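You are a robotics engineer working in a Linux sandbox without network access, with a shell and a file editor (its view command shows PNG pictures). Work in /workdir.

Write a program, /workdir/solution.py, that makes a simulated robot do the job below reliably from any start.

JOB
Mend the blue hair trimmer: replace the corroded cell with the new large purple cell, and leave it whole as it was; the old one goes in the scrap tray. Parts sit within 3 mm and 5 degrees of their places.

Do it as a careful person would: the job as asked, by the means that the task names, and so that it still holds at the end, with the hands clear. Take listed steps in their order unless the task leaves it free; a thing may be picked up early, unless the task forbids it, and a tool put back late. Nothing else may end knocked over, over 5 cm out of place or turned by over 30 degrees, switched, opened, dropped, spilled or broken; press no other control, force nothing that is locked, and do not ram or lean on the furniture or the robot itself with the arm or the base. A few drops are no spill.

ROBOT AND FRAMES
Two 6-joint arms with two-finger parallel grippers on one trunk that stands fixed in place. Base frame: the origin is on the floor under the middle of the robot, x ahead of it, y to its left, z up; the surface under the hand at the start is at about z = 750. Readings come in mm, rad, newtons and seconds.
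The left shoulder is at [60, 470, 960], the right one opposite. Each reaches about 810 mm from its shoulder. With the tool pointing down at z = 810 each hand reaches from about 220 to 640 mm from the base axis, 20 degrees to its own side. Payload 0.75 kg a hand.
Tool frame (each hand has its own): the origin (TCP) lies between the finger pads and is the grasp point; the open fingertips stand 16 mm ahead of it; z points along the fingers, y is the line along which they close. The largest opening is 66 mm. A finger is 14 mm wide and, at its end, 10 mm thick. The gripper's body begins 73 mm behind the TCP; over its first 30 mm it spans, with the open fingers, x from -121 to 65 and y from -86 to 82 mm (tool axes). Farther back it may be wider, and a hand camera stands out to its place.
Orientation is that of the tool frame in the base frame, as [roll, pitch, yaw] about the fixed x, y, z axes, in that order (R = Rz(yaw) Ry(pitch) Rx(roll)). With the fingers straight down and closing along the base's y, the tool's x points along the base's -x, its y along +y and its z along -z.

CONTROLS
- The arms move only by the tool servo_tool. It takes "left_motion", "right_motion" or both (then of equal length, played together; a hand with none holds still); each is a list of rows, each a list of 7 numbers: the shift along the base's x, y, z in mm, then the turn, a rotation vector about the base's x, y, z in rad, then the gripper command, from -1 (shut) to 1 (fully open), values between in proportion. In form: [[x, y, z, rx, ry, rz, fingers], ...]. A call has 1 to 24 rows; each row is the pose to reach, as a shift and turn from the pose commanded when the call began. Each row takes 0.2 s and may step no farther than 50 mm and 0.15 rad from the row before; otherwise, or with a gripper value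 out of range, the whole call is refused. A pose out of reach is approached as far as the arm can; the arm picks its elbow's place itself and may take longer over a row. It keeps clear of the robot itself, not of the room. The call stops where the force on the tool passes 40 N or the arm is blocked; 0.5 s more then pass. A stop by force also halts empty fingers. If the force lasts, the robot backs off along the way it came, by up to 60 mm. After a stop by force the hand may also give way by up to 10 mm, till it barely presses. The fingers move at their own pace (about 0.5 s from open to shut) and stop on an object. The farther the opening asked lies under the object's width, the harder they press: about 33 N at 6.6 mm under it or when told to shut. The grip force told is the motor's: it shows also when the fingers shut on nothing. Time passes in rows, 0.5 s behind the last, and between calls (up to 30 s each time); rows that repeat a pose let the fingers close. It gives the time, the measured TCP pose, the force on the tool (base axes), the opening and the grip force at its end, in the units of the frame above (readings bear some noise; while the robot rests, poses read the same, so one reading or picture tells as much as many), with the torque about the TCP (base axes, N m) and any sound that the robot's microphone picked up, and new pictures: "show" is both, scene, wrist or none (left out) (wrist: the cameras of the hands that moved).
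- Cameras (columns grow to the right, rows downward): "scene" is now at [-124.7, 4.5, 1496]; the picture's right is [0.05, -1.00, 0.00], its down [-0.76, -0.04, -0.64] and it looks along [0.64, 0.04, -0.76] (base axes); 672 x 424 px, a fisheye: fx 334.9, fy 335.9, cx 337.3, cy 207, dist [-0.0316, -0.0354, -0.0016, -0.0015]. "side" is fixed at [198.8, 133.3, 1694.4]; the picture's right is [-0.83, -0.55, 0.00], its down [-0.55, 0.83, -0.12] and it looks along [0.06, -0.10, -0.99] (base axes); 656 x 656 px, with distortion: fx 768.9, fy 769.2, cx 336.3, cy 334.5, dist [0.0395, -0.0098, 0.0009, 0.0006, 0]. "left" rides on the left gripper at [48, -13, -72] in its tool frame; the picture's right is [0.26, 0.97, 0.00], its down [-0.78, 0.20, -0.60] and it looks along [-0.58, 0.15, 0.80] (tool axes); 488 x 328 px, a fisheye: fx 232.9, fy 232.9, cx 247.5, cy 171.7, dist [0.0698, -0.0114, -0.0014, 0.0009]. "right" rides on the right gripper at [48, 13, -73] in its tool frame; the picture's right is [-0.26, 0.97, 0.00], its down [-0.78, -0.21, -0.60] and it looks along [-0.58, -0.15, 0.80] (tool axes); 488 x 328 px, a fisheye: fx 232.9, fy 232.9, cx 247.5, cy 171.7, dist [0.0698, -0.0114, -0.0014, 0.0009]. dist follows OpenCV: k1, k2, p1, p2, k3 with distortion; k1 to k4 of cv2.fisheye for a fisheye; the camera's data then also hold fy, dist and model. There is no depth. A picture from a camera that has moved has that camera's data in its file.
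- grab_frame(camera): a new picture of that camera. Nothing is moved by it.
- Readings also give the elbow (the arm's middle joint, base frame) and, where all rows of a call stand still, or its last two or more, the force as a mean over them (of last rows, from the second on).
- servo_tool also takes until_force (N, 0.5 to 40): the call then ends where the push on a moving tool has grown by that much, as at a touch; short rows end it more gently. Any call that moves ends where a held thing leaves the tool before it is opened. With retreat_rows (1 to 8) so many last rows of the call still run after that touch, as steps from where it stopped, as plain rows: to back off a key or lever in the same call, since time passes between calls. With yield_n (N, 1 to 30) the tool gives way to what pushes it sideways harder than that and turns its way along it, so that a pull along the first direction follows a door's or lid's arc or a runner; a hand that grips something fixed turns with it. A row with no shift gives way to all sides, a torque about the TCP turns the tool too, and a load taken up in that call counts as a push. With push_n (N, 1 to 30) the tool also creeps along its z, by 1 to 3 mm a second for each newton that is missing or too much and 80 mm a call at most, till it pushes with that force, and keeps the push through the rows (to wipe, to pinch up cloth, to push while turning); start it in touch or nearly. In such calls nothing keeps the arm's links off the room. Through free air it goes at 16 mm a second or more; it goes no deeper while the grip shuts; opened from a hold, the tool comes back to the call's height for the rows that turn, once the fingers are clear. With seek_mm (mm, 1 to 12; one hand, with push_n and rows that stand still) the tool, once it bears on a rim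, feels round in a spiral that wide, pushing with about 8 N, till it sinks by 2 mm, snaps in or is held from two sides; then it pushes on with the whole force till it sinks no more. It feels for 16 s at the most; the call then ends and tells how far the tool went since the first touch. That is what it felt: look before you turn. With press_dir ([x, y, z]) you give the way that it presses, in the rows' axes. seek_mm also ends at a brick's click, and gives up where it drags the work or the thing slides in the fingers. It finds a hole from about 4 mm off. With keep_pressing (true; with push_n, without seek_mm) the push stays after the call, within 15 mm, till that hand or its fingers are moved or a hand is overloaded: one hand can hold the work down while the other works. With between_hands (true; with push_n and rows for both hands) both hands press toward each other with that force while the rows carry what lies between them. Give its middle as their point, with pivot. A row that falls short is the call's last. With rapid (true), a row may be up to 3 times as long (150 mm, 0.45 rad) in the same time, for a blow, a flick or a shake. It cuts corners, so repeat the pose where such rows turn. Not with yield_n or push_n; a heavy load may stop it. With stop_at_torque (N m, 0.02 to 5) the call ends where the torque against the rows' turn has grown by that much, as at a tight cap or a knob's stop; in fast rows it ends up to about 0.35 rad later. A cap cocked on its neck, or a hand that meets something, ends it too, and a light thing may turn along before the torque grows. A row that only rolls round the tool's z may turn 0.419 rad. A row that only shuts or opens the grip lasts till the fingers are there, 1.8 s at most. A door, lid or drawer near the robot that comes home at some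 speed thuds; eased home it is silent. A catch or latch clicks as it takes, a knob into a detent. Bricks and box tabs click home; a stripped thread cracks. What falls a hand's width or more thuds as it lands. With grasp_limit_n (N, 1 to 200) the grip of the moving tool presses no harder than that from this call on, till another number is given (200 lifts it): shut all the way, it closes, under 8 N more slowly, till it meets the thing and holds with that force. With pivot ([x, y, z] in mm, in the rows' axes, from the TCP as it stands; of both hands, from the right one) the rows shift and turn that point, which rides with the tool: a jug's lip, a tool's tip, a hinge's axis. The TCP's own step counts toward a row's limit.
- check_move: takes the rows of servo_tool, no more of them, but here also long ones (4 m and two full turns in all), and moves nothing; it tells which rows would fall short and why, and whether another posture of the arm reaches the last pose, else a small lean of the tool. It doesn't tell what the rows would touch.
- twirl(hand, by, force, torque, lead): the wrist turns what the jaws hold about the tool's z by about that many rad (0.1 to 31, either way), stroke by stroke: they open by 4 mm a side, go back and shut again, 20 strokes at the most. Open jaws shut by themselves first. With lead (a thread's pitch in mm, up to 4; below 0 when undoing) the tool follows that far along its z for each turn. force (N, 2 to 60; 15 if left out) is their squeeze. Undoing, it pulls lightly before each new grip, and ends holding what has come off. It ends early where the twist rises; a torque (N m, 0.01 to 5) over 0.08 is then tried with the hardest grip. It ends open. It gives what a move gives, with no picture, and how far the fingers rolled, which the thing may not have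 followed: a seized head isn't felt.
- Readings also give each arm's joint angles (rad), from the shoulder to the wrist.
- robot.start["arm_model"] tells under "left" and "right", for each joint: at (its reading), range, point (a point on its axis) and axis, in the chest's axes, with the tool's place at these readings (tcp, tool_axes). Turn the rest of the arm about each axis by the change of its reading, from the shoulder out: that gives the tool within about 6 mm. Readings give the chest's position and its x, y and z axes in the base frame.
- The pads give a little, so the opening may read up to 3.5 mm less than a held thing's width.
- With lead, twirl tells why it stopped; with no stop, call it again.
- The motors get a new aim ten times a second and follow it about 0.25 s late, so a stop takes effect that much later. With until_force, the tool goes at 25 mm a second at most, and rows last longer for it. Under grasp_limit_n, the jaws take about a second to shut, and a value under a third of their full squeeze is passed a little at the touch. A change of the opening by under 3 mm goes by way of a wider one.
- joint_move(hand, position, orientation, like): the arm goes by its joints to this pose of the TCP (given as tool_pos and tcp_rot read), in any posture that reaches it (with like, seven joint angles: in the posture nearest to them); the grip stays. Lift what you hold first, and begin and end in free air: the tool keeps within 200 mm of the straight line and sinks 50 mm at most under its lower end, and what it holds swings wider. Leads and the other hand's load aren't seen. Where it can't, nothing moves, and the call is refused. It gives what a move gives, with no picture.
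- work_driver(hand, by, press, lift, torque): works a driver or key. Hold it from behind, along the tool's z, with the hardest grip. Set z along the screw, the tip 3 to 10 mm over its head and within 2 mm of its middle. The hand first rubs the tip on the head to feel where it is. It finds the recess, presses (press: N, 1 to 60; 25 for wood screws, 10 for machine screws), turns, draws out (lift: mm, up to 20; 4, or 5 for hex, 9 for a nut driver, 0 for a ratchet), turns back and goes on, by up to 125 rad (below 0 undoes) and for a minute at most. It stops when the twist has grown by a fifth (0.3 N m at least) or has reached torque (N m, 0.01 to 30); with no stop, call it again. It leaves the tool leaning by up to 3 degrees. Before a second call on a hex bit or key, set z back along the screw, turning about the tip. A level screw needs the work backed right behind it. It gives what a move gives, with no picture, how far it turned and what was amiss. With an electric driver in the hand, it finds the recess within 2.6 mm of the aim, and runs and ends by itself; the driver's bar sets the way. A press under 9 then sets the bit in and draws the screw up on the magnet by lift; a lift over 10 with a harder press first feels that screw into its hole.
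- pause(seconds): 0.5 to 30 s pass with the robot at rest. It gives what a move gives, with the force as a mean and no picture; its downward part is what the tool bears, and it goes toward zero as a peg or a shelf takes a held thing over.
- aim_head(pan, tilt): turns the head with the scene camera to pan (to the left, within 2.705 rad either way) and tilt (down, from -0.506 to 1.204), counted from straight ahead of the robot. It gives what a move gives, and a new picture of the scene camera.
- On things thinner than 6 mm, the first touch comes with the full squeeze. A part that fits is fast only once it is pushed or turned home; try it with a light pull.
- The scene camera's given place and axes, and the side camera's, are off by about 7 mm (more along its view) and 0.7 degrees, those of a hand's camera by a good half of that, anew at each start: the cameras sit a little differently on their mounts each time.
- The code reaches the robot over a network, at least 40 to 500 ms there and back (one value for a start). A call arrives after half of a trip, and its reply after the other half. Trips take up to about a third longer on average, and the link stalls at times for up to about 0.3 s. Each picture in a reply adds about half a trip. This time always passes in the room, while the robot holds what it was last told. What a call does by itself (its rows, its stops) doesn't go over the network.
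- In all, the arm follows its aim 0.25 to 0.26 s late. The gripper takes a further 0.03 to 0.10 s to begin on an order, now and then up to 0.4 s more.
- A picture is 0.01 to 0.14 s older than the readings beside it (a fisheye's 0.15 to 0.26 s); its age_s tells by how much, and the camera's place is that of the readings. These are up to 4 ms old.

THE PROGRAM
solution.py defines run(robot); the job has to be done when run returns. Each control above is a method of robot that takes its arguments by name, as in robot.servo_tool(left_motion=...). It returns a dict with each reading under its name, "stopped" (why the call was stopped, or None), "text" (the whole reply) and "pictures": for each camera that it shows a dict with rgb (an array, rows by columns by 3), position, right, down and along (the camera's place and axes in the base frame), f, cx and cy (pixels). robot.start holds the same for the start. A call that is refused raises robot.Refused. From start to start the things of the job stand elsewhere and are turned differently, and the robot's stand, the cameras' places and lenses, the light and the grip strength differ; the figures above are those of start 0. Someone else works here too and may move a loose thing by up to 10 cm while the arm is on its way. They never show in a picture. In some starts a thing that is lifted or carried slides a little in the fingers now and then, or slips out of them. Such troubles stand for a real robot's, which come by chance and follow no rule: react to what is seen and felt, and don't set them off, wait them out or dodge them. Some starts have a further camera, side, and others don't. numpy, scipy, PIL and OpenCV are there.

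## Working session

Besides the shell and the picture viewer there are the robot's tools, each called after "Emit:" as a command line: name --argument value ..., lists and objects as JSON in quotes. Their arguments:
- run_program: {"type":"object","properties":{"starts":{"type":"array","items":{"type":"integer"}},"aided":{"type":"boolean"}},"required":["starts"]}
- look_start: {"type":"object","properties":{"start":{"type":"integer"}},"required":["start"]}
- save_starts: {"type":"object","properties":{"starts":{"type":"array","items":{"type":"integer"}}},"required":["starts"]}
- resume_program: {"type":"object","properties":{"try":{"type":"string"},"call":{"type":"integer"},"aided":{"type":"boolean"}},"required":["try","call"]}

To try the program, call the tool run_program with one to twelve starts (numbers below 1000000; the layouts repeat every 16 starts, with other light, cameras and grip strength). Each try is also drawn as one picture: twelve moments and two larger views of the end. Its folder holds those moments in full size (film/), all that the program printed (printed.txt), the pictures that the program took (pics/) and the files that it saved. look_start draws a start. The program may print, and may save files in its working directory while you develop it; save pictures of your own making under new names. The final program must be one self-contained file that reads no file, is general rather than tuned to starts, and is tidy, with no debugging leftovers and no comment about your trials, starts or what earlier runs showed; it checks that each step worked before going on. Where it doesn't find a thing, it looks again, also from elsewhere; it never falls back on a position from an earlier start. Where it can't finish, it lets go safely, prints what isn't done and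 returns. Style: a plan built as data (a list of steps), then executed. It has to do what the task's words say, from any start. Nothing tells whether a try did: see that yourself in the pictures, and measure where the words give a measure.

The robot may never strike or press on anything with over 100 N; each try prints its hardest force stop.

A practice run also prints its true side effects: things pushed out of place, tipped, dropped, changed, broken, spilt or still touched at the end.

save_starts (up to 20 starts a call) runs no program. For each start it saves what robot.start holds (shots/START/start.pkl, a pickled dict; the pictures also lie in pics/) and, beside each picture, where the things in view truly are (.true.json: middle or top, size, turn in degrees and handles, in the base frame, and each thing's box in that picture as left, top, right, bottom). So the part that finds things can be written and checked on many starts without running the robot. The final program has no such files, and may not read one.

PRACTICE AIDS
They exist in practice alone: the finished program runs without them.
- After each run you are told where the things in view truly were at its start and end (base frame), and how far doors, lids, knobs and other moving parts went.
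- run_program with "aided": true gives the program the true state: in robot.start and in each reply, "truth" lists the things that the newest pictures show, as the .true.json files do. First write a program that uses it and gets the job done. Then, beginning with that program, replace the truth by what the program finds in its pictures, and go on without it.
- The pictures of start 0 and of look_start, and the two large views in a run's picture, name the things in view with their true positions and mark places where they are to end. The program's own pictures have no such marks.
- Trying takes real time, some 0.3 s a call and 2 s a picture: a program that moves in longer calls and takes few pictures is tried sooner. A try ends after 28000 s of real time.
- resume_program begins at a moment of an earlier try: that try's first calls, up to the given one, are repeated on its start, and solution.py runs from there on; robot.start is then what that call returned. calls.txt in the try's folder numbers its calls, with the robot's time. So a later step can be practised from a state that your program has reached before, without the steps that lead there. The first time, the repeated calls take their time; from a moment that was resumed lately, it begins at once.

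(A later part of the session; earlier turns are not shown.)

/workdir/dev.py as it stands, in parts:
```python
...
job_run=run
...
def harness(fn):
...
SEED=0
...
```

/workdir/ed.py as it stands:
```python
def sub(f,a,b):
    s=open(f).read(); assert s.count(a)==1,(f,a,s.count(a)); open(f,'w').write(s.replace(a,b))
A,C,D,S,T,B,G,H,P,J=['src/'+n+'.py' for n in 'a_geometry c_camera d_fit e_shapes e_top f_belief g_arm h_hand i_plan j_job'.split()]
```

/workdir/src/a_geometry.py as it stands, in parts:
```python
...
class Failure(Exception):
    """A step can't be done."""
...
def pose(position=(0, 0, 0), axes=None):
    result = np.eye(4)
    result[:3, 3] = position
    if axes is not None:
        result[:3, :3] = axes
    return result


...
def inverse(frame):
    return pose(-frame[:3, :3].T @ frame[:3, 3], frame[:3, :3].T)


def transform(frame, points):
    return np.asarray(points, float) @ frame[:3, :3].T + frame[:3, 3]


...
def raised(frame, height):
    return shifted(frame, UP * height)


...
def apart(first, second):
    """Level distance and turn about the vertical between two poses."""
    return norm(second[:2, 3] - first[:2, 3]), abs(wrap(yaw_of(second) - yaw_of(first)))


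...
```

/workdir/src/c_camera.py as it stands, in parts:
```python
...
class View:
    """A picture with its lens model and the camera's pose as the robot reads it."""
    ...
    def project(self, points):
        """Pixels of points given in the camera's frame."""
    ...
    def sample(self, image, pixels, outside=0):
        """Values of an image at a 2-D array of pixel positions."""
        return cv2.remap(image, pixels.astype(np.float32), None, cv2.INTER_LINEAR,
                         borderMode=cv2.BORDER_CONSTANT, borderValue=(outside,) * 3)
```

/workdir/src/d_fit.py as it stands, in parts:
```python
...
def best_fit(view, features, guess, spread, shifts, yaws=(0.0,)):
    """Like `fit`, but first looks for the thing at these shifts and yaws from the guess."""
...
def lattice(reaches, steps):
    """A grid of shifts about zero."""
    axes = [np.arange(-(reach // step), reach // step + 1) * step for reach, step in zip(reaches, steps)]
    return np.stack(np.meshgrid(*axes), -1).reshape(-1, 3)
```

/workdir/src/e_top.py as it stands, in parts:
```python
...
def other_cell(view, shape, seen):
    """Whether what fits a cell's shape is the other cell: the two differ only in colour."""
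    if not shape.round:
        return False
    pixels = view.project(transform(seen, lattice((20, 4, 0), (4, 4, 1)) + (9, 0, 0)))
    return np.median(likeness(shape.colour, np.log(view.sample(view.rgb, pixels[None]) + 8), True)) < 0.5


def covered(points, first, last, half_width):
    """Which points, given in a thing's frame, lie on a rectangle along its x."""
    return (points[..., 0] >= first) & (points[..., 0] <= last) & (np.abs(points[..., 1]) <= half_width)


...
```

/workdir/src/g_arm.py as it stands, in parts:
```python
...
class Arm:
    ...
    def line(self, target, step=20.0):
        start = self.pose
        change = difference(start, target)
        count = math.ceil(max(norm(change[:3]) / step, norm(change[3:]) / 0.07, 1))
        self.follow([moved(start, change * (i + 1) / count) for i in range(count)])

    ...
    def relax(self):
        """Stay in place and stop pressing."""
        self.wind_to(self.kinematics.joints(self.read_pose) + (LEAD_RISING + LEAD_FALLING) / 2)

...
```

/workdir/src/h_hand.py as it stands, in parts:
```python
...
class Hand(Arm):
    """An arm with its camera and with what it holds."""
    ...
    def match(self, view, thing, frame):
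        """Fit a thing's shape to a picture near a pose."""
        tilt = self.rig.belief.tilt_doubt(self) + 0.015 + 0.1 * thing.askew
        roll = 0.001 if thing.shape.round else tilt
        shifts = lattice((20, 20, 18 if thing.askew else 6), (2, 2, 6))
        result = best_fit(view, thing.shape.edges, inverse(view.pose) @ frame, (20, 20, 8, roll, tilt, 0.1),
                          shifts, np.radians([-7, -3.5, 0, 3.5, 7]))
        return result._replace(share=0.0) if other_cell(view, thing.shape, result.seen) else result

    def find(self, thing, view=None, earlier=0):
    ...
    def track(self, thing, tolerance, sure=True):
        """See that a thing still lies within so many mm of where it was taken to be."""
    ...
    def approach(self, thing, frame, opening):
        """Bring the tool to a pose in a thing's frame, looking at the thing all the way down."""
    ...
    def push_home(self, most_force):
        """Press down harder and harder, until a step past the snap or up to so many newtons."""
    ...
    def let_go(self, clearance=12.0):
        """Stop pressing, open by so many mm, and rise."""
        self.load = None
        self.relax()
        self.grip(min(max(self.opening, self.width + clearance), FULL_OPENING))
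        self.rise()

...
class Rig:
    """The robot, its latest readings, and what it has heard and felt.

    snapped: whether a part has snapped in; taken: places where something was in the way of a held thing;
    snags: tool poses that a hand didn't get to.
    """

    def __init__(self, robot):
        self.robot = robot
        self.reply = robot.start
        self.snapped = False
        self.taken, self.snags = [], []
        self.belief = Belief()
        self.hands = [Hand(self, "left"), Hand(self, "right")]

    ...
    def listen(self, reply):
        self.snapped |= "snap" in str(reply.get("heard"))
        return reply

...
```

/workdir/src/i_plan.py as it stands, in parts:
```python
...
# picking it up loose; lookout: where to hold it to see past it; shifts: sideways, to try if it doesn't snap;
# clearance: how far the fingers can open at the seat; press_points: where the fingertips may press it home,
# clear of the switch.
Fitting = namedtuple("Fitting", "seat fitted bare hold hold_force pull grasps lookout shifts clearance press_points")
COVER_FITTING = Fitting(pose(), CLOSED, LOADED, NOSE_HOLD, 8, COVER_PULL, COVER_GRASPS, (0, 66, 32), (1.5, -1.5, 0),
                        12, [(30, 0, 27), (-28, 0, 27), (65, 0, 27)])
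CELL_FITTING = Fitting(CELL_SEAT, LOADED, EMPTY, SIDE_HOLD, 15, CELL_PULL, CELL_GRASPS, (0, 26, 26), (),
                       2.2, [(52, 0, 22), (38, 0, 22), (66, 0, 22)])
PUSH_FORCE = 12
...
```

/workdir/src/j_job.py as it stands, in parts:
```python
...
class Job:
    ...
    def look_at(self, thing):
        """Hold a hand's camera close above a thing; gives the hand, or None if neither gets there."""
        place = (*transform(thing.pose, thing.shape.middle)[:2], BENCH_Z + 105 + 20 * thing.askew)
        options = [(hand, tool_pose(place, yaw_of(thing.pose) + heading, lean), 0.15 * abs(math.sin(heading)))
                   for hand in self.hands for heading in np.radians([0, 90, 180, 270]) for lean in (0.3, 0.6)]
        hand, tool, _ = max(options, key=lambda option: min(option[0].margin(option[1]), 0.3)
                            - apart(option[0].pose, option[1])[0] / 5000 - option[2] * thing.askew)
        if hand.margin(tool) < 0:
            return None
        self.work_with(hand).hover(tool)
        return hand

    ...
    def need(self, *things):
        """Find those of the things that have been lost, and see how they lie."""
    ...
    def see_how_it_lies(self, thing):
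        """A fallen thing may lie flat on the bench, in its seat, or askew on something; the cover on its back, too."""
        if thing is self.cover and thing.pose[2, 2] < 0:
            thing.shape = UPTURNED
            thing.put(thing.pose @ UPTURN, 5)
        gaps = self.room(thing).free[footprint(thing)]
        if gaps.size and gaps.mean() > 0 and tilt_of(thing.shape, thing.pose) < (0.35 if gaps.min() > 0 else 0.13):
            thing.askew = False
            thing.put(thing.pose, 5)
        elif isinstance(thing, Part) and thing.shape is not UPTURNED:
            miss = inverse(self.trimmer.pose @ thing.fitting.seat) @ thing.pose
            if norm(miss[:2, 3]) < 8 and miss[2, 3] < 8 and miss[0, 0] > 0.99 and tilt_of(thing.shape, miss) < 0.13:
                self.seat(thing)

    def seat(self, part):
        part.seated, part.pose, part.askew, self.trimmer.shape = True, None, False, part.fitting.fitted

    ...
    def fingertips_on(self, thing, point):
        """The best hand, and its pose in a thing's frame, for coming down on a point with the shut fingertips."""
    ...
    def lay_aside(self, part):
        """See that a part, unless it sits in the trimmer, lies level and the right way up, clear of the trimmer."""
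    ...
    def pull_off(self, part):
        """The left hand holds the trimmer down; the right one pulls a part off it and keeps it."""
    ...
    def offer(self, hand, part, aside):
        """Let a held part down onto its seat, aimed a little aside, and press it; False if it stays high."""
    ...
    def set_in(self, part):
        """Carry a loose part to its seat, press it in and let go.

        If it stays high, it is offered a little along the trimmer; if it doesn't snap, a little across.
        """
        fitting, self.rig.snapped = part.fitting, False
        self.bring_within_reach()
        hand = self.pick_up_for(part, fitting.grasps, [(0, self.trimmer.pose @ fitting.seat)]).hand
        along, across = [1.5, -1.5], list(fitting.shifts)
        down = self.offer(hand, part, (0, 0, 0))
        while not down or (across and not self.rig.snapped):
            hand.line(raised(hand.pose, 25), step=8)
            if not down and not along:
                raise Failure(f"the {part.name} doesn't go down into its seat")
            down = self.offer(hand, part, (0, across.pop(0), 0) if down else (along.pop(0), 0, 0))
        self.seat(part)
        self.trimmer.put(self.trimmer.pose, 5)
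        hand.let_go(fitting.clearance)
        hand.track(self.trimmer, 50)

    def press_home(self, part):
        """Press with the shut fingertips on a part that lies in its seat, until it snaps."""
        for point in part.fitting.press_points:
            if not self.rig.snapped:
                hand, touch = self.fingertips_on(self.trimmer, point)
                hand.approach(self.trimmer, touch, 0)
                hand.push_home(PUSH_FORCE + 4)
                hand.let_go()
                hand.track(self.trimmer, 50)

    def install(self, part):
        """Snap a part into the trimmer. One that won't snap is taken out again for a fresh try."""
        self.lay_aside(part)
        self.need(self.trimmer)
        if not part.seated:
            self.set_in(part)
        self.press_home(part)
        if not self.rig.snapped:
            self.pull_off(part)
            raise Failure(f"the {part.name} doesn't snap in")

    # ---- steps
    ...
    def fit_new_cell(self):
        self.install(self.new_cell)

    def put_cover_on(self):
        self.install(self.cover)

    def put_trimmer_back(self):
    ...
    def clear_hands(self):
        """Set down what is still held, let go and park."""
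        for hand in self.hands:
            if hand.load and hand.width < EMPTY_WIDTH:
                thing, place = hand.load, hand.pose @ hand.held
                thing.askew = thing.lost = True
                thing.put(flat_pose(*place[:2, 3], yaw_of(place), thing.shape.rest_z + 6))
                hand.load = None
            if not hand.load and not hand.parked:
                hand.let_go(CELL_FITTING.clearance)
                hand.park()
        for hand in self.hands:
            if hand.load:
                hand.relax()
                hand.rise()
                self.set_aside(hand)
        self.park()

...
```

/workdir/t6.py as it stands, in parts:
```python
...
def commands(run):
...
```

```bash
cd /workdir && cat > t43.py <<'EOF'
from dev import *
import glob
def end_drop(v,seen,inner,outer):
    ratio=np.log((v.rgb[...,2]+8)/(v.rgb[...,0]+8)); out=[]
    for x in (inner,outer):
        px=v.project(transform(seen,lattice((6,12,0),(3,3,1))[None]+(x,0,26.5))); vis=v.sample(np.float32(v.hidden==0),px)>0.99
        out.append(np.median(v.sample(ratio,px)[vis]) if vis.mean()>0.3 else np.nan)
    return out[0]-out[1]
rows=[]
for d in sorted(glob.glob('runs/0[34]*')):
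    if not (os.path.exists(d+'/log.pkl') and os.path.exists(d+'/notes.pkl')): continue
    try: start,log=pickle.load(open(d+'/log.pkl','rb')); notes=pickle.load(open(d+'/notes.pkl','rb'))
    except Exception as e: print(d,e); continue
    for N in notes:
        if N['name'] not in('closed',) or N['share']<0.6: continue
        pics=log[N['n']-1][2].get('pictures') or {}
        if N['hand'] not in pics: continue
        v=View(pics[N['hand']]); v.hidden=np.unpackbits(N['hidden'])[:v.hidden.size].reshape(v.hidden.shape)
        rows.append((d[5:],N['n'],N['share'],end_drop(v,N['seen'],-50,-71),end_drop(v,N['seen'],55,76)))
flip=lambda r: r[0]=='040_start50' and 9<=r[1]<100
B=[-1,-.2,-.1,0,.05,.1,.15,.2,.25,.3,.4,.6,2]; print(B)
for f in(False,True):
    R=np.array([r[2:] for r in rows if flip(r)==f],float); print('flipped',f,len(R),'neither',np.isnan(R[:,1:]).all(1).sum())
    for i,k in enumerate(('nose','tail')):
        x=R[:,i+1]; x=x[~np.isnan(x)]; print(' ',k,len(x),np.histogram(x,B)[0])
for r in rows:
    if not flip(r) and (r[3]<0.15 or r[4]>0.15): print(r[:2],'%.2f n %.2f t %.2f'%r[2:])
EOF
python t43.py 2>&1 | tail -50
```

```text
[-1, -0.2, -0.1, 0, 0.05, 0.1, 0.15, 0.2, 0.25, 0.3, 0.4, 0.6, 2]
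flipped False 584 neither 10
  nose 472 [  0   2   0   0   3  18  41  30  22  30 120 206]
  tail 272 [  2  64 103  37  34  25   6   1   0   0   0   0]
flipped True 15 neither 0
  nose 8 [2 2 3 1 0 0 0 0 0 0 0 0]
  tail 10 [0 0 0 0 0 0 0 0 2 2 5 1]
('030_start1', 299) 0.88 n nan t 0.18
('030_start10', 41) 0.84 n 0.13 t nan
('030_start12', 48) 0.81 n 0.14 t nan
('030_start12', 265) 0.93 n nan t 0.15
('030_start15', 46) 0.85 n 0.14 t nan
('030_start15', 89) 0.88 n 0.13 t nan
('030_start15', 98) 0.87 n 0.14 t nan
('033_start10', 45) 0.85 n 0.12 t nan
('035_start53', 51) 0.92 n 0.14 t nan
('035_start55', 240) 0.98 n nan t 0.15
('035_start56', 25) 0.82 n 0.35 t 0.17
('035_start56', 33) 0.82 n 0.39 t 0.16
('035_start56', 58) 0.81 n 0.14 t nan
('035_start57', 40) 0.88 n 0.12 t nan
('035_start57', 45) 0.89 n 0.10 t nan
('035_start59', 47) 0.83 n 0.13 t nan
('035_start59', 297) 0.83 n nan t 0.15
('040_start50', 139) 0.91 n 0.13 t nan
('040_start50', 395) 0.82 n 0.14 t nan
('040_start50', 403) 0.81 n 0.14 t nan
('040_start50', 524) 0.84 n 0.12 t nan
('040_start57', 41) 0.87 n 0.11 t nan
('040_start57', 50) 0.82 n 0.07 t nan
('040_start57', 235) 0.69 n -0.13 t -0.01
('040_start57', 237) 0.72 n -0.18 t -0.02
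('040_start57', 353) 0.70 n 0.11 t nan
('040_start57', 406) 0.67 n 0.08 t nan
('040_start58', 588) 0.94 n 0.42 t 0.22
('040_start59', 43) 0.82 n 0.13 t nan
('040_start59', 133) 0.88 n 0.14 t nan
```

```bash
cd /workdir && cat > t44.py <<'EOF'
from dev import *
import glob
SH={'closed':CLOSED,'loaded':LOADED,'empty':EMPTY,'cover':COVER}
res=[]
for d in ['runs/040_start50','runs/040_start59']+sorted(glob.glob('runs/035*')):
    if not os.path.exists(d+'/log.pkl'): continue
    start,log=pickle.load(open(d+'/log.pkl','rb')); notes=pickle.load(open(d+'/notes.pkl','rb'))
    for N in notes:
        if N['name'] not in SH or N['held'] or N['share']>0.88: continue
        pics=log[N['n']-1][2].get('pictures') or {}
        if N['hand'] not in pics: continue
        v=View(pics[N['hand']]); v.hidden=np.unpackbits(N['hidden'])[:v.hidden.size].reshape(v.hidden.shape)
        o=[]
        for zr,zs in ((6,6),(12,6),(12,4)):
            t0=time.time()
            r=best_fit(v,SH[N['name']].edges,inverse(N['vp'])@N['prior'],(20,20,8,.03,.03,.1),lattice((20,20,zr),(2,2,zs)),np.radians([-7,-3.5,0,3.5,7]))
            o.append((r.share,*(N['vp']@r.seen)[:3,3],time.time()-t0))
        o=np.array(o); res.append(o)
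        if np.ptp(o[:,0])>0.06 or np.ptp(o[:,1:4],axis=0).max()>3: print(d[5:],N['n'],N['name'],'%.2f'%N['share'],' | '.join('%.2f %.0f %.0f %.0f'%tuple(x[:4]) for x in o))
R=np.array(res); print(len(R),R[:,:,0].mean(0)*100,R[:,:,4].mean(0)*1000)
EOF
python t44.py 2>&1 | tail -60
```

```text
Still running in the background as job /tmp/bash_jobs.1000/17be27d9d16a (pid 2092).
```

```bash
cat /tmp/bash_jobs.1000/17be27d9d16a/stdout; cd /workdir; for x in "039_start55 295" "040_start50 425" "039_start49 69" "034_start10 71"; do set -- $x; grep -B4 -A7 "^\[$2\] pull 5" runs/$1/out.txt | grep -E "heard" ; done
```

```text
040_start50 6 closed 0.72 0.71 469 29 760 | 0.62 475 30 772 | 0.62 463 31 764
040_start50 629 loaded 0.56 0.55 393 -23 750 | 0.55 393 -23 750 | 0.70 396 -24 750
040_start59 256 loaded 0.73 0.73 378 74 754 | 0.73 378 74 754 | 0.70 376 76 749
040_start59 313 closed 0.77 0.78 358 60 749 | 0.78 358 60 749 | 0.71 360 62 762
040_start59 318 closed 0.71 0.69 366 59 751 | 0.67 362 50 768 | 0.69 366 59 751
040_start59 339 closed 0.85 0.83 365 64 746 | 0.74 362 69 756 | 0.74 362 69 756
040_start59 349 closed 0.71 0.71 362 63 752 | 0.73 364 61 742 | 0.71 362 63 752
035_start48 9 closed 0.63 0.62 420 165 761 | 0.93 413 163 756 | 0.93 413 163 756
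035_start59 252 loaded 0.57 0.58 392 106 746 | 0.58 392 106 746 | 0.63 389 106 753
035_start59 271 closed 0.83 0.85 387 100 755 | 0.78 386 103 751 | 0.78 386 103 751
035_start59 279 closed 0.82 0.81 384 100 758 | 0.81 384 100 758 | 0.98 383 102 750
035_start59 294 closed 0.76 0.72 384 103 752 | 0.72 384 103 752 | 0.73 385 105 756
199 [77.3 77.3 77.5] [1324.8 1427.3 1528.8]
[424] !! t=738.9 ['heard: pop']
[68] !! t=79.9 ['heard: pop']
```

```bash
cd /workdir && cat > /tmp/e1.py <<'EOF'
from ed import *
sub(T,'''def covered(points''','''def end_for_end(view, shape, seen):
    """Whether the closed trimmer has been fitted the wrong way round: its blue stops at the nose, not at the tail."""
    def blue_at(x):
        pixels = view.project(transform(seen, lattice((6, 12, 0), (3, 3, 1))[None] + (x, 0, 26.5)))
        shown = view.sample(np.float32(view.hidden == 0), pixels) > 0.99
        logs = np.log(view.sample(view.rgb, pixels)[shown] + 8)
        return np.median(logs[:, 2] - logs[:, 0]) if shown.mean() > 0.3 else math.nan

    return shape is CLOSED and (blue_at(-50) - blue_at(-71) < 0.06 or blue_at(55) - blue_at(76) > 0.25)


def covered(points''')
sub(H,'''lattice((20, 20, 18 if thing.askew else 6), (2, 2, 6))''','''lattice((20, 20, 20 if thing.askew else 12), (2, 2, 4))''')
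sub(H,'''        return result._replace(share=0.0) if other_cell(view, thing.shape, result.seen) else result
''','''        mistaken = other_cell(view, thing.shape, result.seen) or end_for_end(view, thing.shape, result.seen)
        return result._replace(share=0.0) if mistaken else result
''')
sub(J,'''- apart(option[0].pose, option[1])[0] / 5000 - option[2] * thing.askew)''','''- apart(option[0].pose, option[1])[0] / 5000 - option[2])''')
sub(H,'''    snapped: whether a part has snapped in; taken: places where something was in the way of a held thing;
    snags: tool poses that a hand didn't get to.''','''    snapped: whether the part being worked on is snapped in, by the sounds; taken: places where something was in
    the way of a held thing; snags: tool poses that a hand didn't get to.''')
sub(H,'''        self.snapped = False
        self.taken''','''        self.snapped = True
        self.taken''')
sub(H,'''        self.snapped |= "snap" in str(reply.get("heard"))
''','''        heard = str(reply.get("heard"))
        if "snap" in heard or "pop" in heard:
            self.snapped = heard.rfind("snap") > heard.rfind("pop")
''')
sub(J,'''        elif isinstance(thing, Part) and thing.shape is not UPTURNED:
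''','''        elif thing.shape.round or (thing.shape is COVER and self.rig.snapped):
''')
sub(J,'''            hand.line(raised(hand.pose, 25), step=8)
''','''            hand.relax()
            hand.line(raised(hand.pose, 25), step=8)
''')
sub(J,'''        """Press with the shut fingertips on a part that lies in its seat, until it snaps."""
        for point in part.fitting.press_points:
            if not self.rig.snapped:
                hand, touch = self.fingertips_on(self.trimmer, point)
                hand.approach(self.trimmer, touch, 0)
                hand.push_home(PUSH_FORCE + 4)
                hand.let_go()
                hand.track(self.trimmer, 50)

    def install(self, part):
        """Snap a part into the trimmer. One that won't snap is taken out again for a fresh try."""
        self.lay_aside(part)
        self.need(self.trimmer)
        if not part.seated:
            self.set_in(part)
        self.press_home(part)
        if not self.rig.snapped:
            self.pull_off(part)
            raise Failure(f"the {part.name} doesn't snap in")
''','''        """Press with the shut fingertips on a part that lies in its seat."""
        hand, touch = self.fingertips_on(self.trimmer, part.fitting.press_point)
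        hand.approach(self.trimmer, touch, 0)
        hand.push_home(PUSH_FORCE + 4)
        hand.let_go()
        hand.track(self.trimmer, 50)

    def install(self, part):
        """Put a part into the trimmer; tells whether it has snapped in."""
        self.lay_aside(part)
        self.need(self.trimmer)
        if not part.seated:
            self.set_in(part)
        if not self.rig.snapped:
            self.press_home(part)
        return self.rig.snapped
''')
sub(J,'''        self.install(self.new_cell)
''','''        if not self.install(self.new_cell):
            self.pull_off(self.new_cell)
            raise Failure("the new cell doesn't snap in")
''')
sub(J,'''        self.install(self.cover)
''','''        """A cover that an earlier try has left loose on the trimmer is looked at afresh and taken off again."""
        cover = self.cover
        if cover.seated and not self.rig.snapped:
            cover.seated, cover.askew, cover.lost, self.trimmer.shape = False, True, True, LOADED
            cover.put(self.trimmer.pose)
        if not self.install(cover):
            raise Failure("the cover doesn't snap in")
''')
sub(P,'''clearance: how far the fingers can open at the seat; press_points: where''','''clearance: how far the fingers can open at the seat; press_point: where''')
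sub(P,'''clearance press_points")''','''clearance press_point")''')
sub(P,'''(0, 66, 32), (1.5, -1.5, 0),
                        12, [(30, 0, 27), (-28, 0, 27), (65, 0, 27)])''','''(0, 66, 32), (2.5, -2.5, 0),
                        12, (30, 0, 27))''')
sub(P,'''2.2, [(52, 0, 22), (38, 0, 22), (66, 0, 22)])''','''2.2, (52, 0, 22))''')
EOF
PYTHONPATH=/workdir python /tmp/e1.py && grep -n "snapped" src/*.py
```

```text
src/h_hand.py:230:            snapped = self.rig.snapped
src/h_hand.py:233:            if snapped:
src/h_hand.py:294:    snapped: whether the part being worked on is snapped in, by the sounds; taken: places where something was in
src/h_hand.py:301:        self.snapped = True
src/h_hand.py:316:            self.snapped = heard.rfind("snap") > heard.rfind("pop")
src/j_job.py:110:        elif thing.shape.round or (thing.shape is COVER and self.rig.snapped):
src/j_job.py:266:        self.rig.snapped = False
src/j_job.py:300:        fitting, self.rig.snapped = part.fitting, False
src/j_job.py:305:        while not down or (across and not self.rig.snapped):
src/j_job.py:325:        """Put a part into the trimmer; tells whether it has snapped in."""
src/j_job.py:330:        if not self.rig.snapped:
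src/j_job.py:332:        return self.rig.snapped
src/j_job.py:391:        if cover.seated and not self.rig.snapped:
```

```bash
cd /workdir && cat >> dev.py <<'EOF'
TRUE_NAME={'trimmer':'large trimmer shell','cover':'blue trimmer cover','new cell':'large purple cell','corroded cell':'corroded'}
def tru2(px,key):
    for r in [l[2] for l in px.log[::-1]]+[px.start]:
        for t in r.get('truth') or []:
            if key in t['name'] and 'centre' in t: return f"{[int(v) for v in t['centre']]} y{t.get('yaw')} t{t.get('tilt')}"
def drill_slips(px,quota={'trimmer':1,'cover':0,'new cell':2,'corroded cell':1},chance=0.4,misfit=0):
    rng=np.random.default_rng(int(abs(px.start['left_tool_pos'][0]*1000))+SEED); quota=dict(quota)
    send=Hand.send
    def slip_send(hand,commands):
        t=hand.load
        if t and quota.get(t.name,0)>0 and len(commands)>=4 and rng.random()<chance:
            ks=[k for k in range(1,len(commands)-1) if transform(hand.pose@inverse(hand.read_pose)@commands[k]@hand.held,t.shape.hull)[:,2].min()>BENCH_Z+20]
            if ks:
                k=int(rng.choice(ks)); quota[t.name]-=1; send(hand,commands[:k]); w=hand.width; hand.load=None; hand.opening=min(w+10,66)
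                try: Arm.send(hand,commands[k:k+2]+[commands[k+1]]*3)
                except Failure as f: print('x',f)
                hand.command=hand.read_pose if False else hand.command
                hand.opening=0
                try: Arm.send(hand,[hand.command]*3)
                except Failure as f: print('x',f)
                hand.load=t; px.grab_frame(camera=hand.side); px.grab_frame(camera='scene')
                print(f'Trouble: DROP {t.name} [{len(px.log)}] from {(hand.pose@hand.held)[:3,3]} -> {tru2(px,TRUE_NAME[t.name])}')
                raise Failure('the held thing left the tool')
        send(hand,commands)
    Hand.send=slip_send
    if misfit:
        sight=Hand.sight; left=[4]; off=rng.choice((-1,1))*rng.uniform(3,5); offer=Job.offer
        def offer2(job,hand,part,aside):
            if part is job.cover and left[0]>0:
                left[0]-=1; aside=(0,off,0)
                if left[0]==3: left[0]=0; part.fitting=COVER_FITTING._replace(shifts=()); r=offer(job,hand,part,aside); return r
            return offer(job,hand,part,aside)
        Job.offer=offer2
        set_in=Job.set_in
        def set_in2(job,part):
            if part is job.cover: part.fitting=COVER_FITTING._replace(shifts=()) if left[0] else COVER_FITTING
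            set_in(job,part)
        Job.set_in=set_in2
    job_run(px)
EOF
cat > solution.py <<'EOF'
import sys; sys.path.insert(0,'/workdir')
import dev
run=dev.harness(lambda px: dev.drill_slips(px,misfit=1))
EOF
python -c "import dev"; cp -r src bak/src_1730
```

```text
(no output)
```

Emit:
run_program --starts '[50,57,59,60,61,62]' --aided true

```text
start 50: the program ran to its end; ended at 710 s after 363 calls; force stops 0; side effects: none; picture: runs/041_start50/film.png
truly, at the start (base frame, mm): large trimmer shell middle [459.0, 29.0, 764.0], turned -10.0 degrees; large purple cell middle [370.0, 303.0, 759.0], turned -55.0 degrees; blue trimmer cover middle [476.0, 26.0, 769.0], turned -10.0 degrees; scrap tray top [430.0, -185.0, 754.0], turned -90.0 degrees; scrap tray middle [430.0, -185.0, 762.0], turned -90.0 degrees; new parts tray middle [425.0, 220.0, 756.0], turned -90.0 degrees; battery cell middle [655.0, -80.0, 759.0], turned 180.0 degrees; battery cell middle [655.0, -38.0, 759.0], turned 180.0 degrees; spare cell tray middle [655.0, -40.0, 754.0], turned 90.0 degrees; battery cell middle [655.0, 4.0, 759.0], turned 180.0 degrees; flux brush middle [618.0, -253.0, 754.0], turned -92.0 degrees; brass wool pot middle [684.0, -168.0, 766.0], turned 90.0 degrees
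truly, at the end (base frame, mm): large trimmer shell middle [463.0, 39.0, 764.0], turned -15.0 degrees; large purple cell middle [514.0, 26.0, 763.0], turned -15.0 degrees; blue trimmer cover middle [480.0, 35.0, 769.0], turned -15.0 degrees; corroded cell middle [434.0, -183.0, 763.0], turned 90.0 degrees; scrap tray top [430.0, -185.0, 754.0], turned -90.0 degrees; new parts tray middle [425.0, 220.0, 756.0], turned -90.0 degrees; scrap tray middle [430.0, -185.0, 762.0], turned -90.0 degrees; stubby screwdriver middle [618.0, -410.0, 766.0], turned 95.0 degrees; flux brush middle [618.0, -253.0, 754.0], turned -92.0 degrees; contact cleaner nozzle middle [684.0, -516.0, 964.0], slid to -0.0 (shut 0.0, open 3.0); contact cleaner can middle [684.0, -508.0, 853.0], turned 90.0 degrees; cell charger plug middle [675.0, 327.0, 806.0], turned 0.0 degrees
truly, parts that move: contact cleaner nozzle slides from 0 (shut) to 3 (open) mm: -0 at the start, -0 to -0 on the way, -0 at the end; charger button slides from 0 (shut) to 1 (open) mm: -0 at the start, -0 to -0 on the way, -0 at the end; soldering iron button slides from 0 (shut) to 1 (open) mm: -0 at the start, -0 to -0 on the way, -0 at the end; cell charger spring contact slides from -1 (shut) to 2 (open) mm: -0.6 at the start, -0.6 to -0.6 on the way, -0.6 at the end
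Trouble: DROP trimmer [29] from [423.1  29.5 761.3] -> [423, 34, 764] y-112.0 t0
Trouble: the held thing left the tool
Trouble: the trimmer lies elsewhere x2
Done: the trimmer has its new cell and is closed; the corroded cell is in the scrap tray.
END calls 363 t 709.5 real 1340 cpu 115

start 57: the program ran to its end; ended at 816 s after 450 calls; force stops 0; side effects: none; picture: runs/041_start57/film.png
truly, at the start (base frame, mm): large trimmer shell middle [387.0, -55.0, 764.0], turned -168.0 degrees; large purple cell middle [318.0, 45.0, 759.0], turned 77.0 degrees; blue trimmer cover middle [370.0, -59.0, 769.0], turned -168.0 degrees; scrap tray top [380.0, -235.0, 754.0], turned -90.0 degrees; scrap tray middle [380.0, -235.0, 762.0], turned -90.0 degrees; new parts tray middle [375.0, 170.0, 756.0], turned -90.0 degrees; flux brush middle [568.0, -303.0, 754.0], turned -92.0 degrees; battery cell middle [605.0, -130.0, 759.0], turned -180.0 degrees; brass wool pot middle [634.0, -218.0, 766.0], turned 90.0 degrees; flux tin lid middle [634.0, -298.0, 768.0], turned 90.0 degrees; flux tin middle [634.0, -298.0, 761.0], turned 90.0 degrees; battery cell middle [605.0, -88.0, 759.0], turned -180.0 degrees; spare cell tray middle [605.0, -90.0, 754.0], turned 90.0 degrees; battery cell middle [605.0, -46.0, 759.0], turned -180.0 degrees; cell charger plug middle [625.0, 277.0, 806.0], turned 0.0 degrees; stubby screwdriver middle [568.0, -460.0, 766.0], turned 95.0 degrees
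truly, at the end (base frame, mm): large trimmer shell middle [369.0, 3.0, 764.0], turned -113.0 degrees; large trimmer motor middle [381.0, 33.0, 763.0], turned -113.0 degrees; switch board middle [367.0, 1.0, 764.0], turned -113.0 degrees; large purple cell middle [182.0, 22.0, 55.0], turned -4.0 degrees; blue trimmer cover middle [494.0, -146.0, 760.0], turned -81.0 degrees; corroded cell middle [410.0, -192.0, 776.0], turned 44.0 degrees; scrap tray top [380.0, -235.0, 754.0], turned -90.0 degrees; scrap tray middle [380.0, -235.0, 762.0], turned -90.0 degrees; new parts tray middle [375.0, 170.0, 756.0], turned -90.0 degrees; stubby screwdriver middle [568.0, -460.0, 766.0], turned 95.0 degrees; flux brush middle [568.0, -303.0, 754.0], turned -92.0 degrees; computer mouse middle [635.0, -400.0, 772.0], turned 174.0 degrees; contact cleaner can middle [634.0, -558.0, 853.0], turned 90.0 degrees; cell charger plug middle [625.0, 277.0, 806.0], turned 0.0 degrees; flux tin lid middle [634.0, -298.0, 768.0], turned 90.0 degrees; clear tape roll middle [632.0, -498.0, 762.0], turned 90.0 degrees
truly, parts that move: contact cleaner nozzle slides from 0 (shut) to 3 (open) mm: -0 at the start, -0 to -0 on the way, -0 at the end; charger button slides from 0 (shut) to 1 (open) mm: -0 at the start, -0 to -0 on the way, -0 at the end; cell charger spring contact slides from -1 (shut) to 2 (open) mm: -0.6 at the start, -0.6 to -0.6 on the way, -0.6 at the end
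Trouble: DROP trimmer [29] from [390.7 -59.9 789.8] -> [388, -55, 764] y-169.0 t0
Trouble: the held thing left the tool
Trouble: DROP corroded cell [176] from [ 379.1 -230.6  819.5] -> [410, -192, 776] y44.0 t140
Trouble: the held thing left the tool
Trouble: DROP new cell [210] from [326.2   8.9 803.1] -> [182, 22, 55] y-4.0 t60
Trouble: the held thing left the tool
Trouble: the new cell is nowhere to be seen x8
Not done: fit the new cell; put the cover back on; put the trimmer back where it lay; take the hands clear
END calls 450 t 816.1 real 1694 cpu 156

start 59: the program ran to its end; ended at 1276 s after 679 calls; force stops 0; side effects: none; picture: runs/041_start59/film.png
truly, at the start (base frame, mm): large trimmer shell middle [487.0, 88.0, 764.0], turned -133.0 degrees; large purple cell middle [556.0, 223.0, 759.0], turned 82.0 degrees; blue trimmer cover middle [476.0, 75.0, 769.0], turned -133.0 degrees; scrap tray top [430.0, -85.0, 754.0], turned -90.0 degrees; new parts tray middle [425.0, 320.0, 756.0], turned -90.0 degrees; scrap tray middle [430.0, -85.0, 762.0], turned -90.0 degrees; flux brush middle [618.0, -153.0, 754.0], turned -92.0 degrees; battery cell middle [655.0, 104.0, 759.0], turned -180.0 degrees; cell charger plug middle [675.0, 427.0, 806.0], turned 0.0 degrees; charger button middle [708.0, 220.0, 775.0], slid to -0.0 (shut 0.0, open 1.0); battery cell middle [655.0, 62.0, 759.0], turned -180.0 degrees; cell charger cord middle [684.0, 335.0, 757.0]; flux tin lid middle [684.0, -148.0, 768.0], turned 90.0 degrees; battery cell middle [655.0, 20.0, 759.0], turned -180.0 degrees; spare cell tray middle [655.0, 60.0, 754.0], turned 90.0 degrees; brass wool pot middle [684.0, -68.0, 766.0], turned 90.0 degrees
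truly, at the end (base frame, mm): large trimmer shell middle [497.0, 82.0, 764.0], turned -135.0 degrees; large purple cell middle [460.0, 45.0, 763.0], turned -136.0 degrees; blue trimmer cover middle [485.0, 70.0, 769.0], turned -135.0 degrees; corroded cell middle [433.0, -79.0, 763.0], turned -89.0 degrees; scrap tray top [430.0, -85.0, 754.0], turned -90.0 degrees; new parts tray middle [425.0, 320.0, 756.0], turned -90.0 degrees; stubby screwdriver middle [618.0, -310.0, 766.0], turned 95.0 degrees; contact cleaner nozzle middle [684.0, -416.0, 964.0], slid to -0.0 (shut 0.0, open 3.0); scrap tray middle [430.0, -85.0, 762.0], turned -90.0 degrees; contact cleaner can middle [684.0, -408.0, 853.0], turned 90.0 degrees; cell charger plug middle [675.0, 427.0, 806.0], turned 0.0 degrees; stiff cleaning brush middle [622.0, -582.0, 754.0], turned 93.0 degrees
truly, parts that move: charger button slides from 0 (shut) to 1 (open) mm: -0 at the start, -0 to -0 on the way, -0 at the end; contact cleaner nozzle slides from 0 (shut) to 3 (open) mm: -0 at the start, -0 to -0 on the way, -0 at the end; cell tester spring contact slides from -1 (shut) to 2 (open) mm: -0.6 at the start, -0.6 to -0.6 on the way, -0.6 at the end; cell charger spring contact slides from -1 (shut) to 2 (open) mm: -0.6 at the start, -0.6 to -0.6 on the way, -0.6 at the end; soldering iron button slides from 0 (shut) to 1 (open) mm: -0 at the start, -0 to -0 on the way, -0 at the end
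Trouble: DROP trimmer [29] from [491.   80.4 794.7] -> [486, 89, 764] y-133.0 t0
Trouble: the held thing left the tool
Trouble: stopped in row 6 (left hand): the held thing left the tool; the commanded pose is now the measured on
Trouble: DROP corroded cell [198] from [360.   20.3 806.9] -> [360, 24, 768] y-107.0 t7
Trouble: the held thing left the tool
Trouble: DROP new cell [298] from [331.4  32.9 789.5] -> [347, 32, 767] y-89.0 t10
Trouble: the held thing left the tool
Trouble: DROP new cell [328] from [344.9  29.8 814.8] -> [346, 33, 767] y-90.0 t9
Trouble: the held thing left the tool
Trouble: the cover lies elsewhere
Trouble: the cover doesn't snap in
Done: the trimmer has its new cell and is closed; the corroded cell is in the scrap tray.
END calls 679 t 1275.6 real 2502 cpu 217

start 60: the program ran to its end; ended at 472 s after 250 calls; force stops 0; side effects: none; picture: runs/041_start60/film.png
truly, at the start (base frame, mm): large trimmer shell middle [405.0, 95.0, 764.0], turned -118.0 degrees; large purple cell middle [296.0, 244.0, 759.0], turned 116.0 degrees; blue trimmer cover middle [397.0, 80.0, 769.0], turned -118.0 degrees; scrap tray top [380.0, -135.0, 754.0], turned -90.0 degrees; scrap tray middle [380.0, -135.0, 762.0], turned -90.0 degrees; new parts tray middle [375.0, 270.0, 756.0], turned -90.0 degrees; battery cell middle [605.0, -30.0, 759.0], turned 180.0 degrees; battery cell middle [605.0, 12.0, 759.0], turned 180.0 degrees; flux brush middle [568.0, -203.0, 754.0], turned -92.0 degrees; spare cell tray middle [605.0, 10.0, 754.0], turned 90.0 degrees; battery cell middle [605.0, 54.0, 759.0], turned 180.0 degrees; cell charger plug middle [625.0, 377.0, 806.0], turned 0.0 degrees; brass wool pot middle [634.0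, -118.0, 766.0], turned 90.0 degrees; flux tin lid middle [634.0, -198.0, 768.0], turned 90.0 degrees; cell charger cord middle [634.0, 285.0, 757.0]; flux tin middle [634.0, -198.0, 761.0], turned 90.0 degrees
truly, at the end (base frame, mm): large trimmer shell middle [341.0, 80.0, 764.0], turned -102.0 degrees; large trimmer motor middle [348.0, 112.0, 763.0], turned -102.0 degrees; switch board middle [341.0, 77.0, 764.0], turned -102.0 degrees; large purple cell middle [296.0, 244.0, 759.0], turned 116.0 degrees; blue trimmer cover middle [503.0, -96.0, 760.0], turned -99.0 degrees; corroded cell middle [363.0, -60.0, 759.0], turned 11.0 degrees; scrap tray top [380.0, -135.0, 754.0], turned -90.0 degrees; new parts tray middle [375.0, 270.0, 756.0], turned -90.0 degrees; scrap tray middle [380.0, -135.0, 762.0], turned -90.0 degrees; stubby screwdriver middle [568.0, -360.0, 766.0], turned 95.0 degrees; contact cleaner nozzle middle [634.0, -466.0, 964.0], slid to -0.0 (shut 0.0, open 3.0); contact cleaner can middle [634.0, -458.0, 853.0], turned 90.0 degrees; cell charger plug middle [625.0, 377.0, 806.0], turned 0.0 degrees; flux brush middle [568.0, -203.0, 754.0], turned -92.0 degrees; clear tape roll middle [632.0, -398.0, 762.0], turned 90.0 degrees; computer mouse middle [635.0, -300.0, 772.0], turned 174.0 degrees
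truly, parts that move: contact cleaner nozzle slides from 0 (shut) to 3 (open) mm: -0 at the start, -0 to -0 on the way, -0 at the end; charger button slides from 0 (shut) to 1 (open) mm: -0 at the start, -0 to -0 on the way, -0 at the end; cell charger spring contact slides from -1 (shut) to 2 (open) mm: -0.6 at the start, -0.6 to -0.6 on the way, -0.6 at the end
Trouble: DROP corroded cell [140] from [365.6 -71.1 813.7] -> [363, -60, 759] y11.0 t7
Trouble: the held thing left the tool
Trouble: the corroded cell isn't where it was x8
Not done: put the corroded cell in the scrap tray; fit the new cell; put the cover back on; put the trimmer ba
END calls 250 t 471.8 real 659 cpu 74

start 61: the program ran to its end; ended at 634 s after 399 calls; force stops 0; side effects: none; picture: runs/041_start61/film.png
truly, at the start (base frame, mm): large trimmer shell middle [388.0, -23.0, 764.0], turned -84.0 degrees; large purple cell middle [314.0, -13.0, 759.0], turned -111.0 degrees; blue trimmer cover middle [390.0, -40.0, 769.0], turned -84.0 degrees; scrap tray top [380.0, -235.0, 754.0], turned -90.0 degrees; scrap tray middle [380.0, -235.0, 762.0], turned -90.0 degrees; flux brush middle [568.0, -303.0, 754.0], turned -92.0 degrees; new parts tray middle [375.0, 170.0, 756.0], turned -90.0 degrees; flux tin lid middle [634.0, -298.0, 768.0], turned 90.0 degrees; brass wool pot middle [634.0, -218.0, 766.0], turned 90.0 degrees; battery cell middle [605.0, -130.0, 759.0], turned 180.0 degrees; flux tin middle [634.0, -298.0, 761.0], turned 90.0 degrees; battery cell middle [605.0, -88.0, 759.0], turned 180.0 degrees; stubby screwdriver middle [568.0, -460.0, 766.0], turned 95.0 degrees; computer mouse middle [635.0, -400.0, 772.0], turned 174.0 degrees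; spare cell tray middle [605.0, -90.0, 754.0], turned 90.0 degrees; battery cell middle [605.0, -46.0, 759.0], turned 180.0 degrees
truly, at the end (base frame, mm): large trimmer shell middle [373.0, -18.0, 764.0], turned -91.0 degrees; large purple cell middle [372.0, -70.0, 763.0], turned -90.0 degrees; blue trimmer cover middle [373.0, -35.0, 769.0], turned -91.0 degrees; corroded cell middle [378.0, -235.0, 763.0], turned -90.0 degrees; scrap tray top [382.0, -235.0, 754.0], turned -90.0 degrees; scrap tray middle [382.0, -235.0, 762.0], turned -90.0 degrees; new parts tray middle [375.0, 170.0, 756.0], turned -90.0 degrees; stubby screwdriver middle [568.0, -460.0, 766.0], turned 95.0 degrees; flux brush middle [568.0, -303.0, 754.0], turned -92.0 degrees; contact cleaner nozzle middle [634.0, -566.0, 964.0], slid to -0.0 (shut 0.0, open 3.0); cell charger plug middle [625.0, 277.0, 806.0], turned 0.0 degrees; computer mouse middle [635.0, -400.0, 772.0], turned 174.0 degrees; contact cleaner can middle [634.0, -558.0, 853.0], turned 90.0 degrees; flux tin lid middle [634.0, -298.0, 768.0], turned 90.0 degrees; clear tape roll middle [632.0, -498.0, 762.0], turned 90.0 degrees; flux tin middle [634.0, -298.0, 761.0], turned 90.0 degrees
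truly, parts that move: contact cleaner nozzle slides from 0 (shut) to 3 (open) mm: -0 at the start, -0 to -0 on the way, -0 at the end; charger button slides from 0 (shut) to 1 (open) mm: -0 at the start, -0 to -0 on the way, -0 at the end; cell charger spring contact slides from -1 (shut) to 2 (open) mm: -0.6 at the start, -0.6 to -0.6 on the way, -0.6 at the end
Trouble: DROP corroded cell [91] from [384.6 -72.1 809.1] -> [378, -69, 768] y-89.0 t5
Trouble: the held thing left the tool
Trouble: DROP new cell [187] from [366.4 -58.8 804.7] -> [305, -33, 759] y-74.0 t146
Trouble: the held thing left the tool
Trouble: DROP new cell [211] from [311.2 -35.7 806.7] -> [307, -32, 759] y-75.0 t145
Trouble: the held thing left the tool
Trouble: the cover doesn't snap in
Done: the trimmer has its new cell and is closed; the corroded cell is in the scrap tray.
END calls 399 t 634.4 real 1212 cpu 120

start 62: the program ran to its end; ended at 760 s after 434 calls; force stops 0; side effects: tr cover is still touched; picture: runs/041_start62/film.png
truly, at the start (base frame, mm): large trimmer shell middle [427.0, 4.0, 764.0], turned -103.0 degrees; large purple cell middle [542.0, -110.0, 759.0], turned 77.0 degrees; blue trimmer cover middle [423.0, -12.0, 769.0], turned -103.0 degrees; scrap tray top [430.0, -235.0, 754.0], turned -90.0 degrees; scrap tray middle [430.0, -235.0, 762.0], turned -90.0 degrees; new parts tray middle [425.0, 170.0, 756.0], turned -90.0 degrees; flux brush middle [618.0, -303.0, 754.0], turned -92.0 degrees; battery cell middle [655.0, -130.0, 759.0], turned 180.0 degrees; battery cell middle [655.0, -88.0, 759.0], turned 180.0 degrees; spare cell tray middle [655.0, -90.0, 754.0], turned 90.0 degrees; brass wool pot middle [684.0,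 -218.0, 766.0], turned 90.0 degrees; battery cell middle [655.0, -46.0, 759.0], turned 180.0 degrees; flux tin lid middle [684.0, -298.0, 768.0], turned 90.0 degrees; flux tin middle [684.0, -298.0, 761.0], turned 90.0 degrees; cell charger plug middle [675.0, 277.0, 806.0], turned 0.0 degrees; cell charger cord middle [684.0, 185.0, 757.0]
truly, at the end (base frame, mm): large trimmer shell middle [413.0, 16.0, 764.0], turned -111.0 degrees; large trimmer motor middle [425.0, 45.0, 763.0], turned -111.0 degrees; switch board middle [412.0, 13.0, 764.0], turned -111.0 degrees; large purple cell middle [394.0, -33.0, 763.0], turned -113.0 degrees; blue trimmer cover middle [530.0, 91.0, 819.0], turned -62.0 degrees; corroded cell middle [432.0, -234.0, 763.0], turned -90.0 degrees; scrap tray top [430.0, -235.0, 754.0], turned -90.0 degrees; new parts tray middle [425.0, 170.0, 756.0], turned -90.0 degrees; cell charger cord middle [684.0, 185.0, 757.0]; battery cell middle [655.0, -46.0, 759.0], turned 180.0 degrees; cell charger middle [720.0, 40.0, 768.0], turned -90.0 degrees; cell charger plug middle [675.0, 277.0, 806.0], turned 0.0 degrees; battery cell middle [655.0, -88.0, 759.0], turned 180.0 degrees; spare cell tray middle [655.0, -90.0, 754.0], turned 90.0 degrees; battery cell middle [655.0, -130.0, 759.0], turned 180.0 degrees; scrap tray middle [430.0, -235.0, 762.0], turned -90.0 degrees
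truly, parts that move: contact cleaner nozzle slides from 0 (shut) to 3 (open) mm: -0 at the start, -0 to -0 on the way, -0 at the end; charger button slides from 0 (shut) to 1 (open) mm: -0 at the start, -0 to -0 on the way, -0 at the end; cell charger spring contact slides from -1 (shut) to 2 (open) mm: -0.6 at the start, -0.6 to -0.6 on the way, -0.6 at the end
Trouble: stopped in row 4 (right hand): the held thing left the tool; the commanded pose is now the measured o
Trouble: DROP corroded cell [118] from [411.1 -32.3 809.3] -> [405, -36, 769] y-110.0 t11
Trouble: the held thing left the tool
Trouble: DROP new cell [195] from [410.8 -33.6 806.3] -> [411, -40, 767] y-129.0 t19
Trouble: the held thing left the tool
Trouble: DROP new cell [226] from [450.7 -58.5 811.8] -> [440, -60, 759] y93.0 t145
Trouble: the held thing left the tool
Trouble: there was no room for the fingers round the new cell
Trouble: the cover doesn't snap in
Trouble: something is in the way of the cover x3
Trouble: the left hand can't take the cover where it has to go x14
Not done: put the cover back on; put the trimmer back where it lay; take the hands clear
END calls 434 t 759.5 real 1390 cpu 132
```

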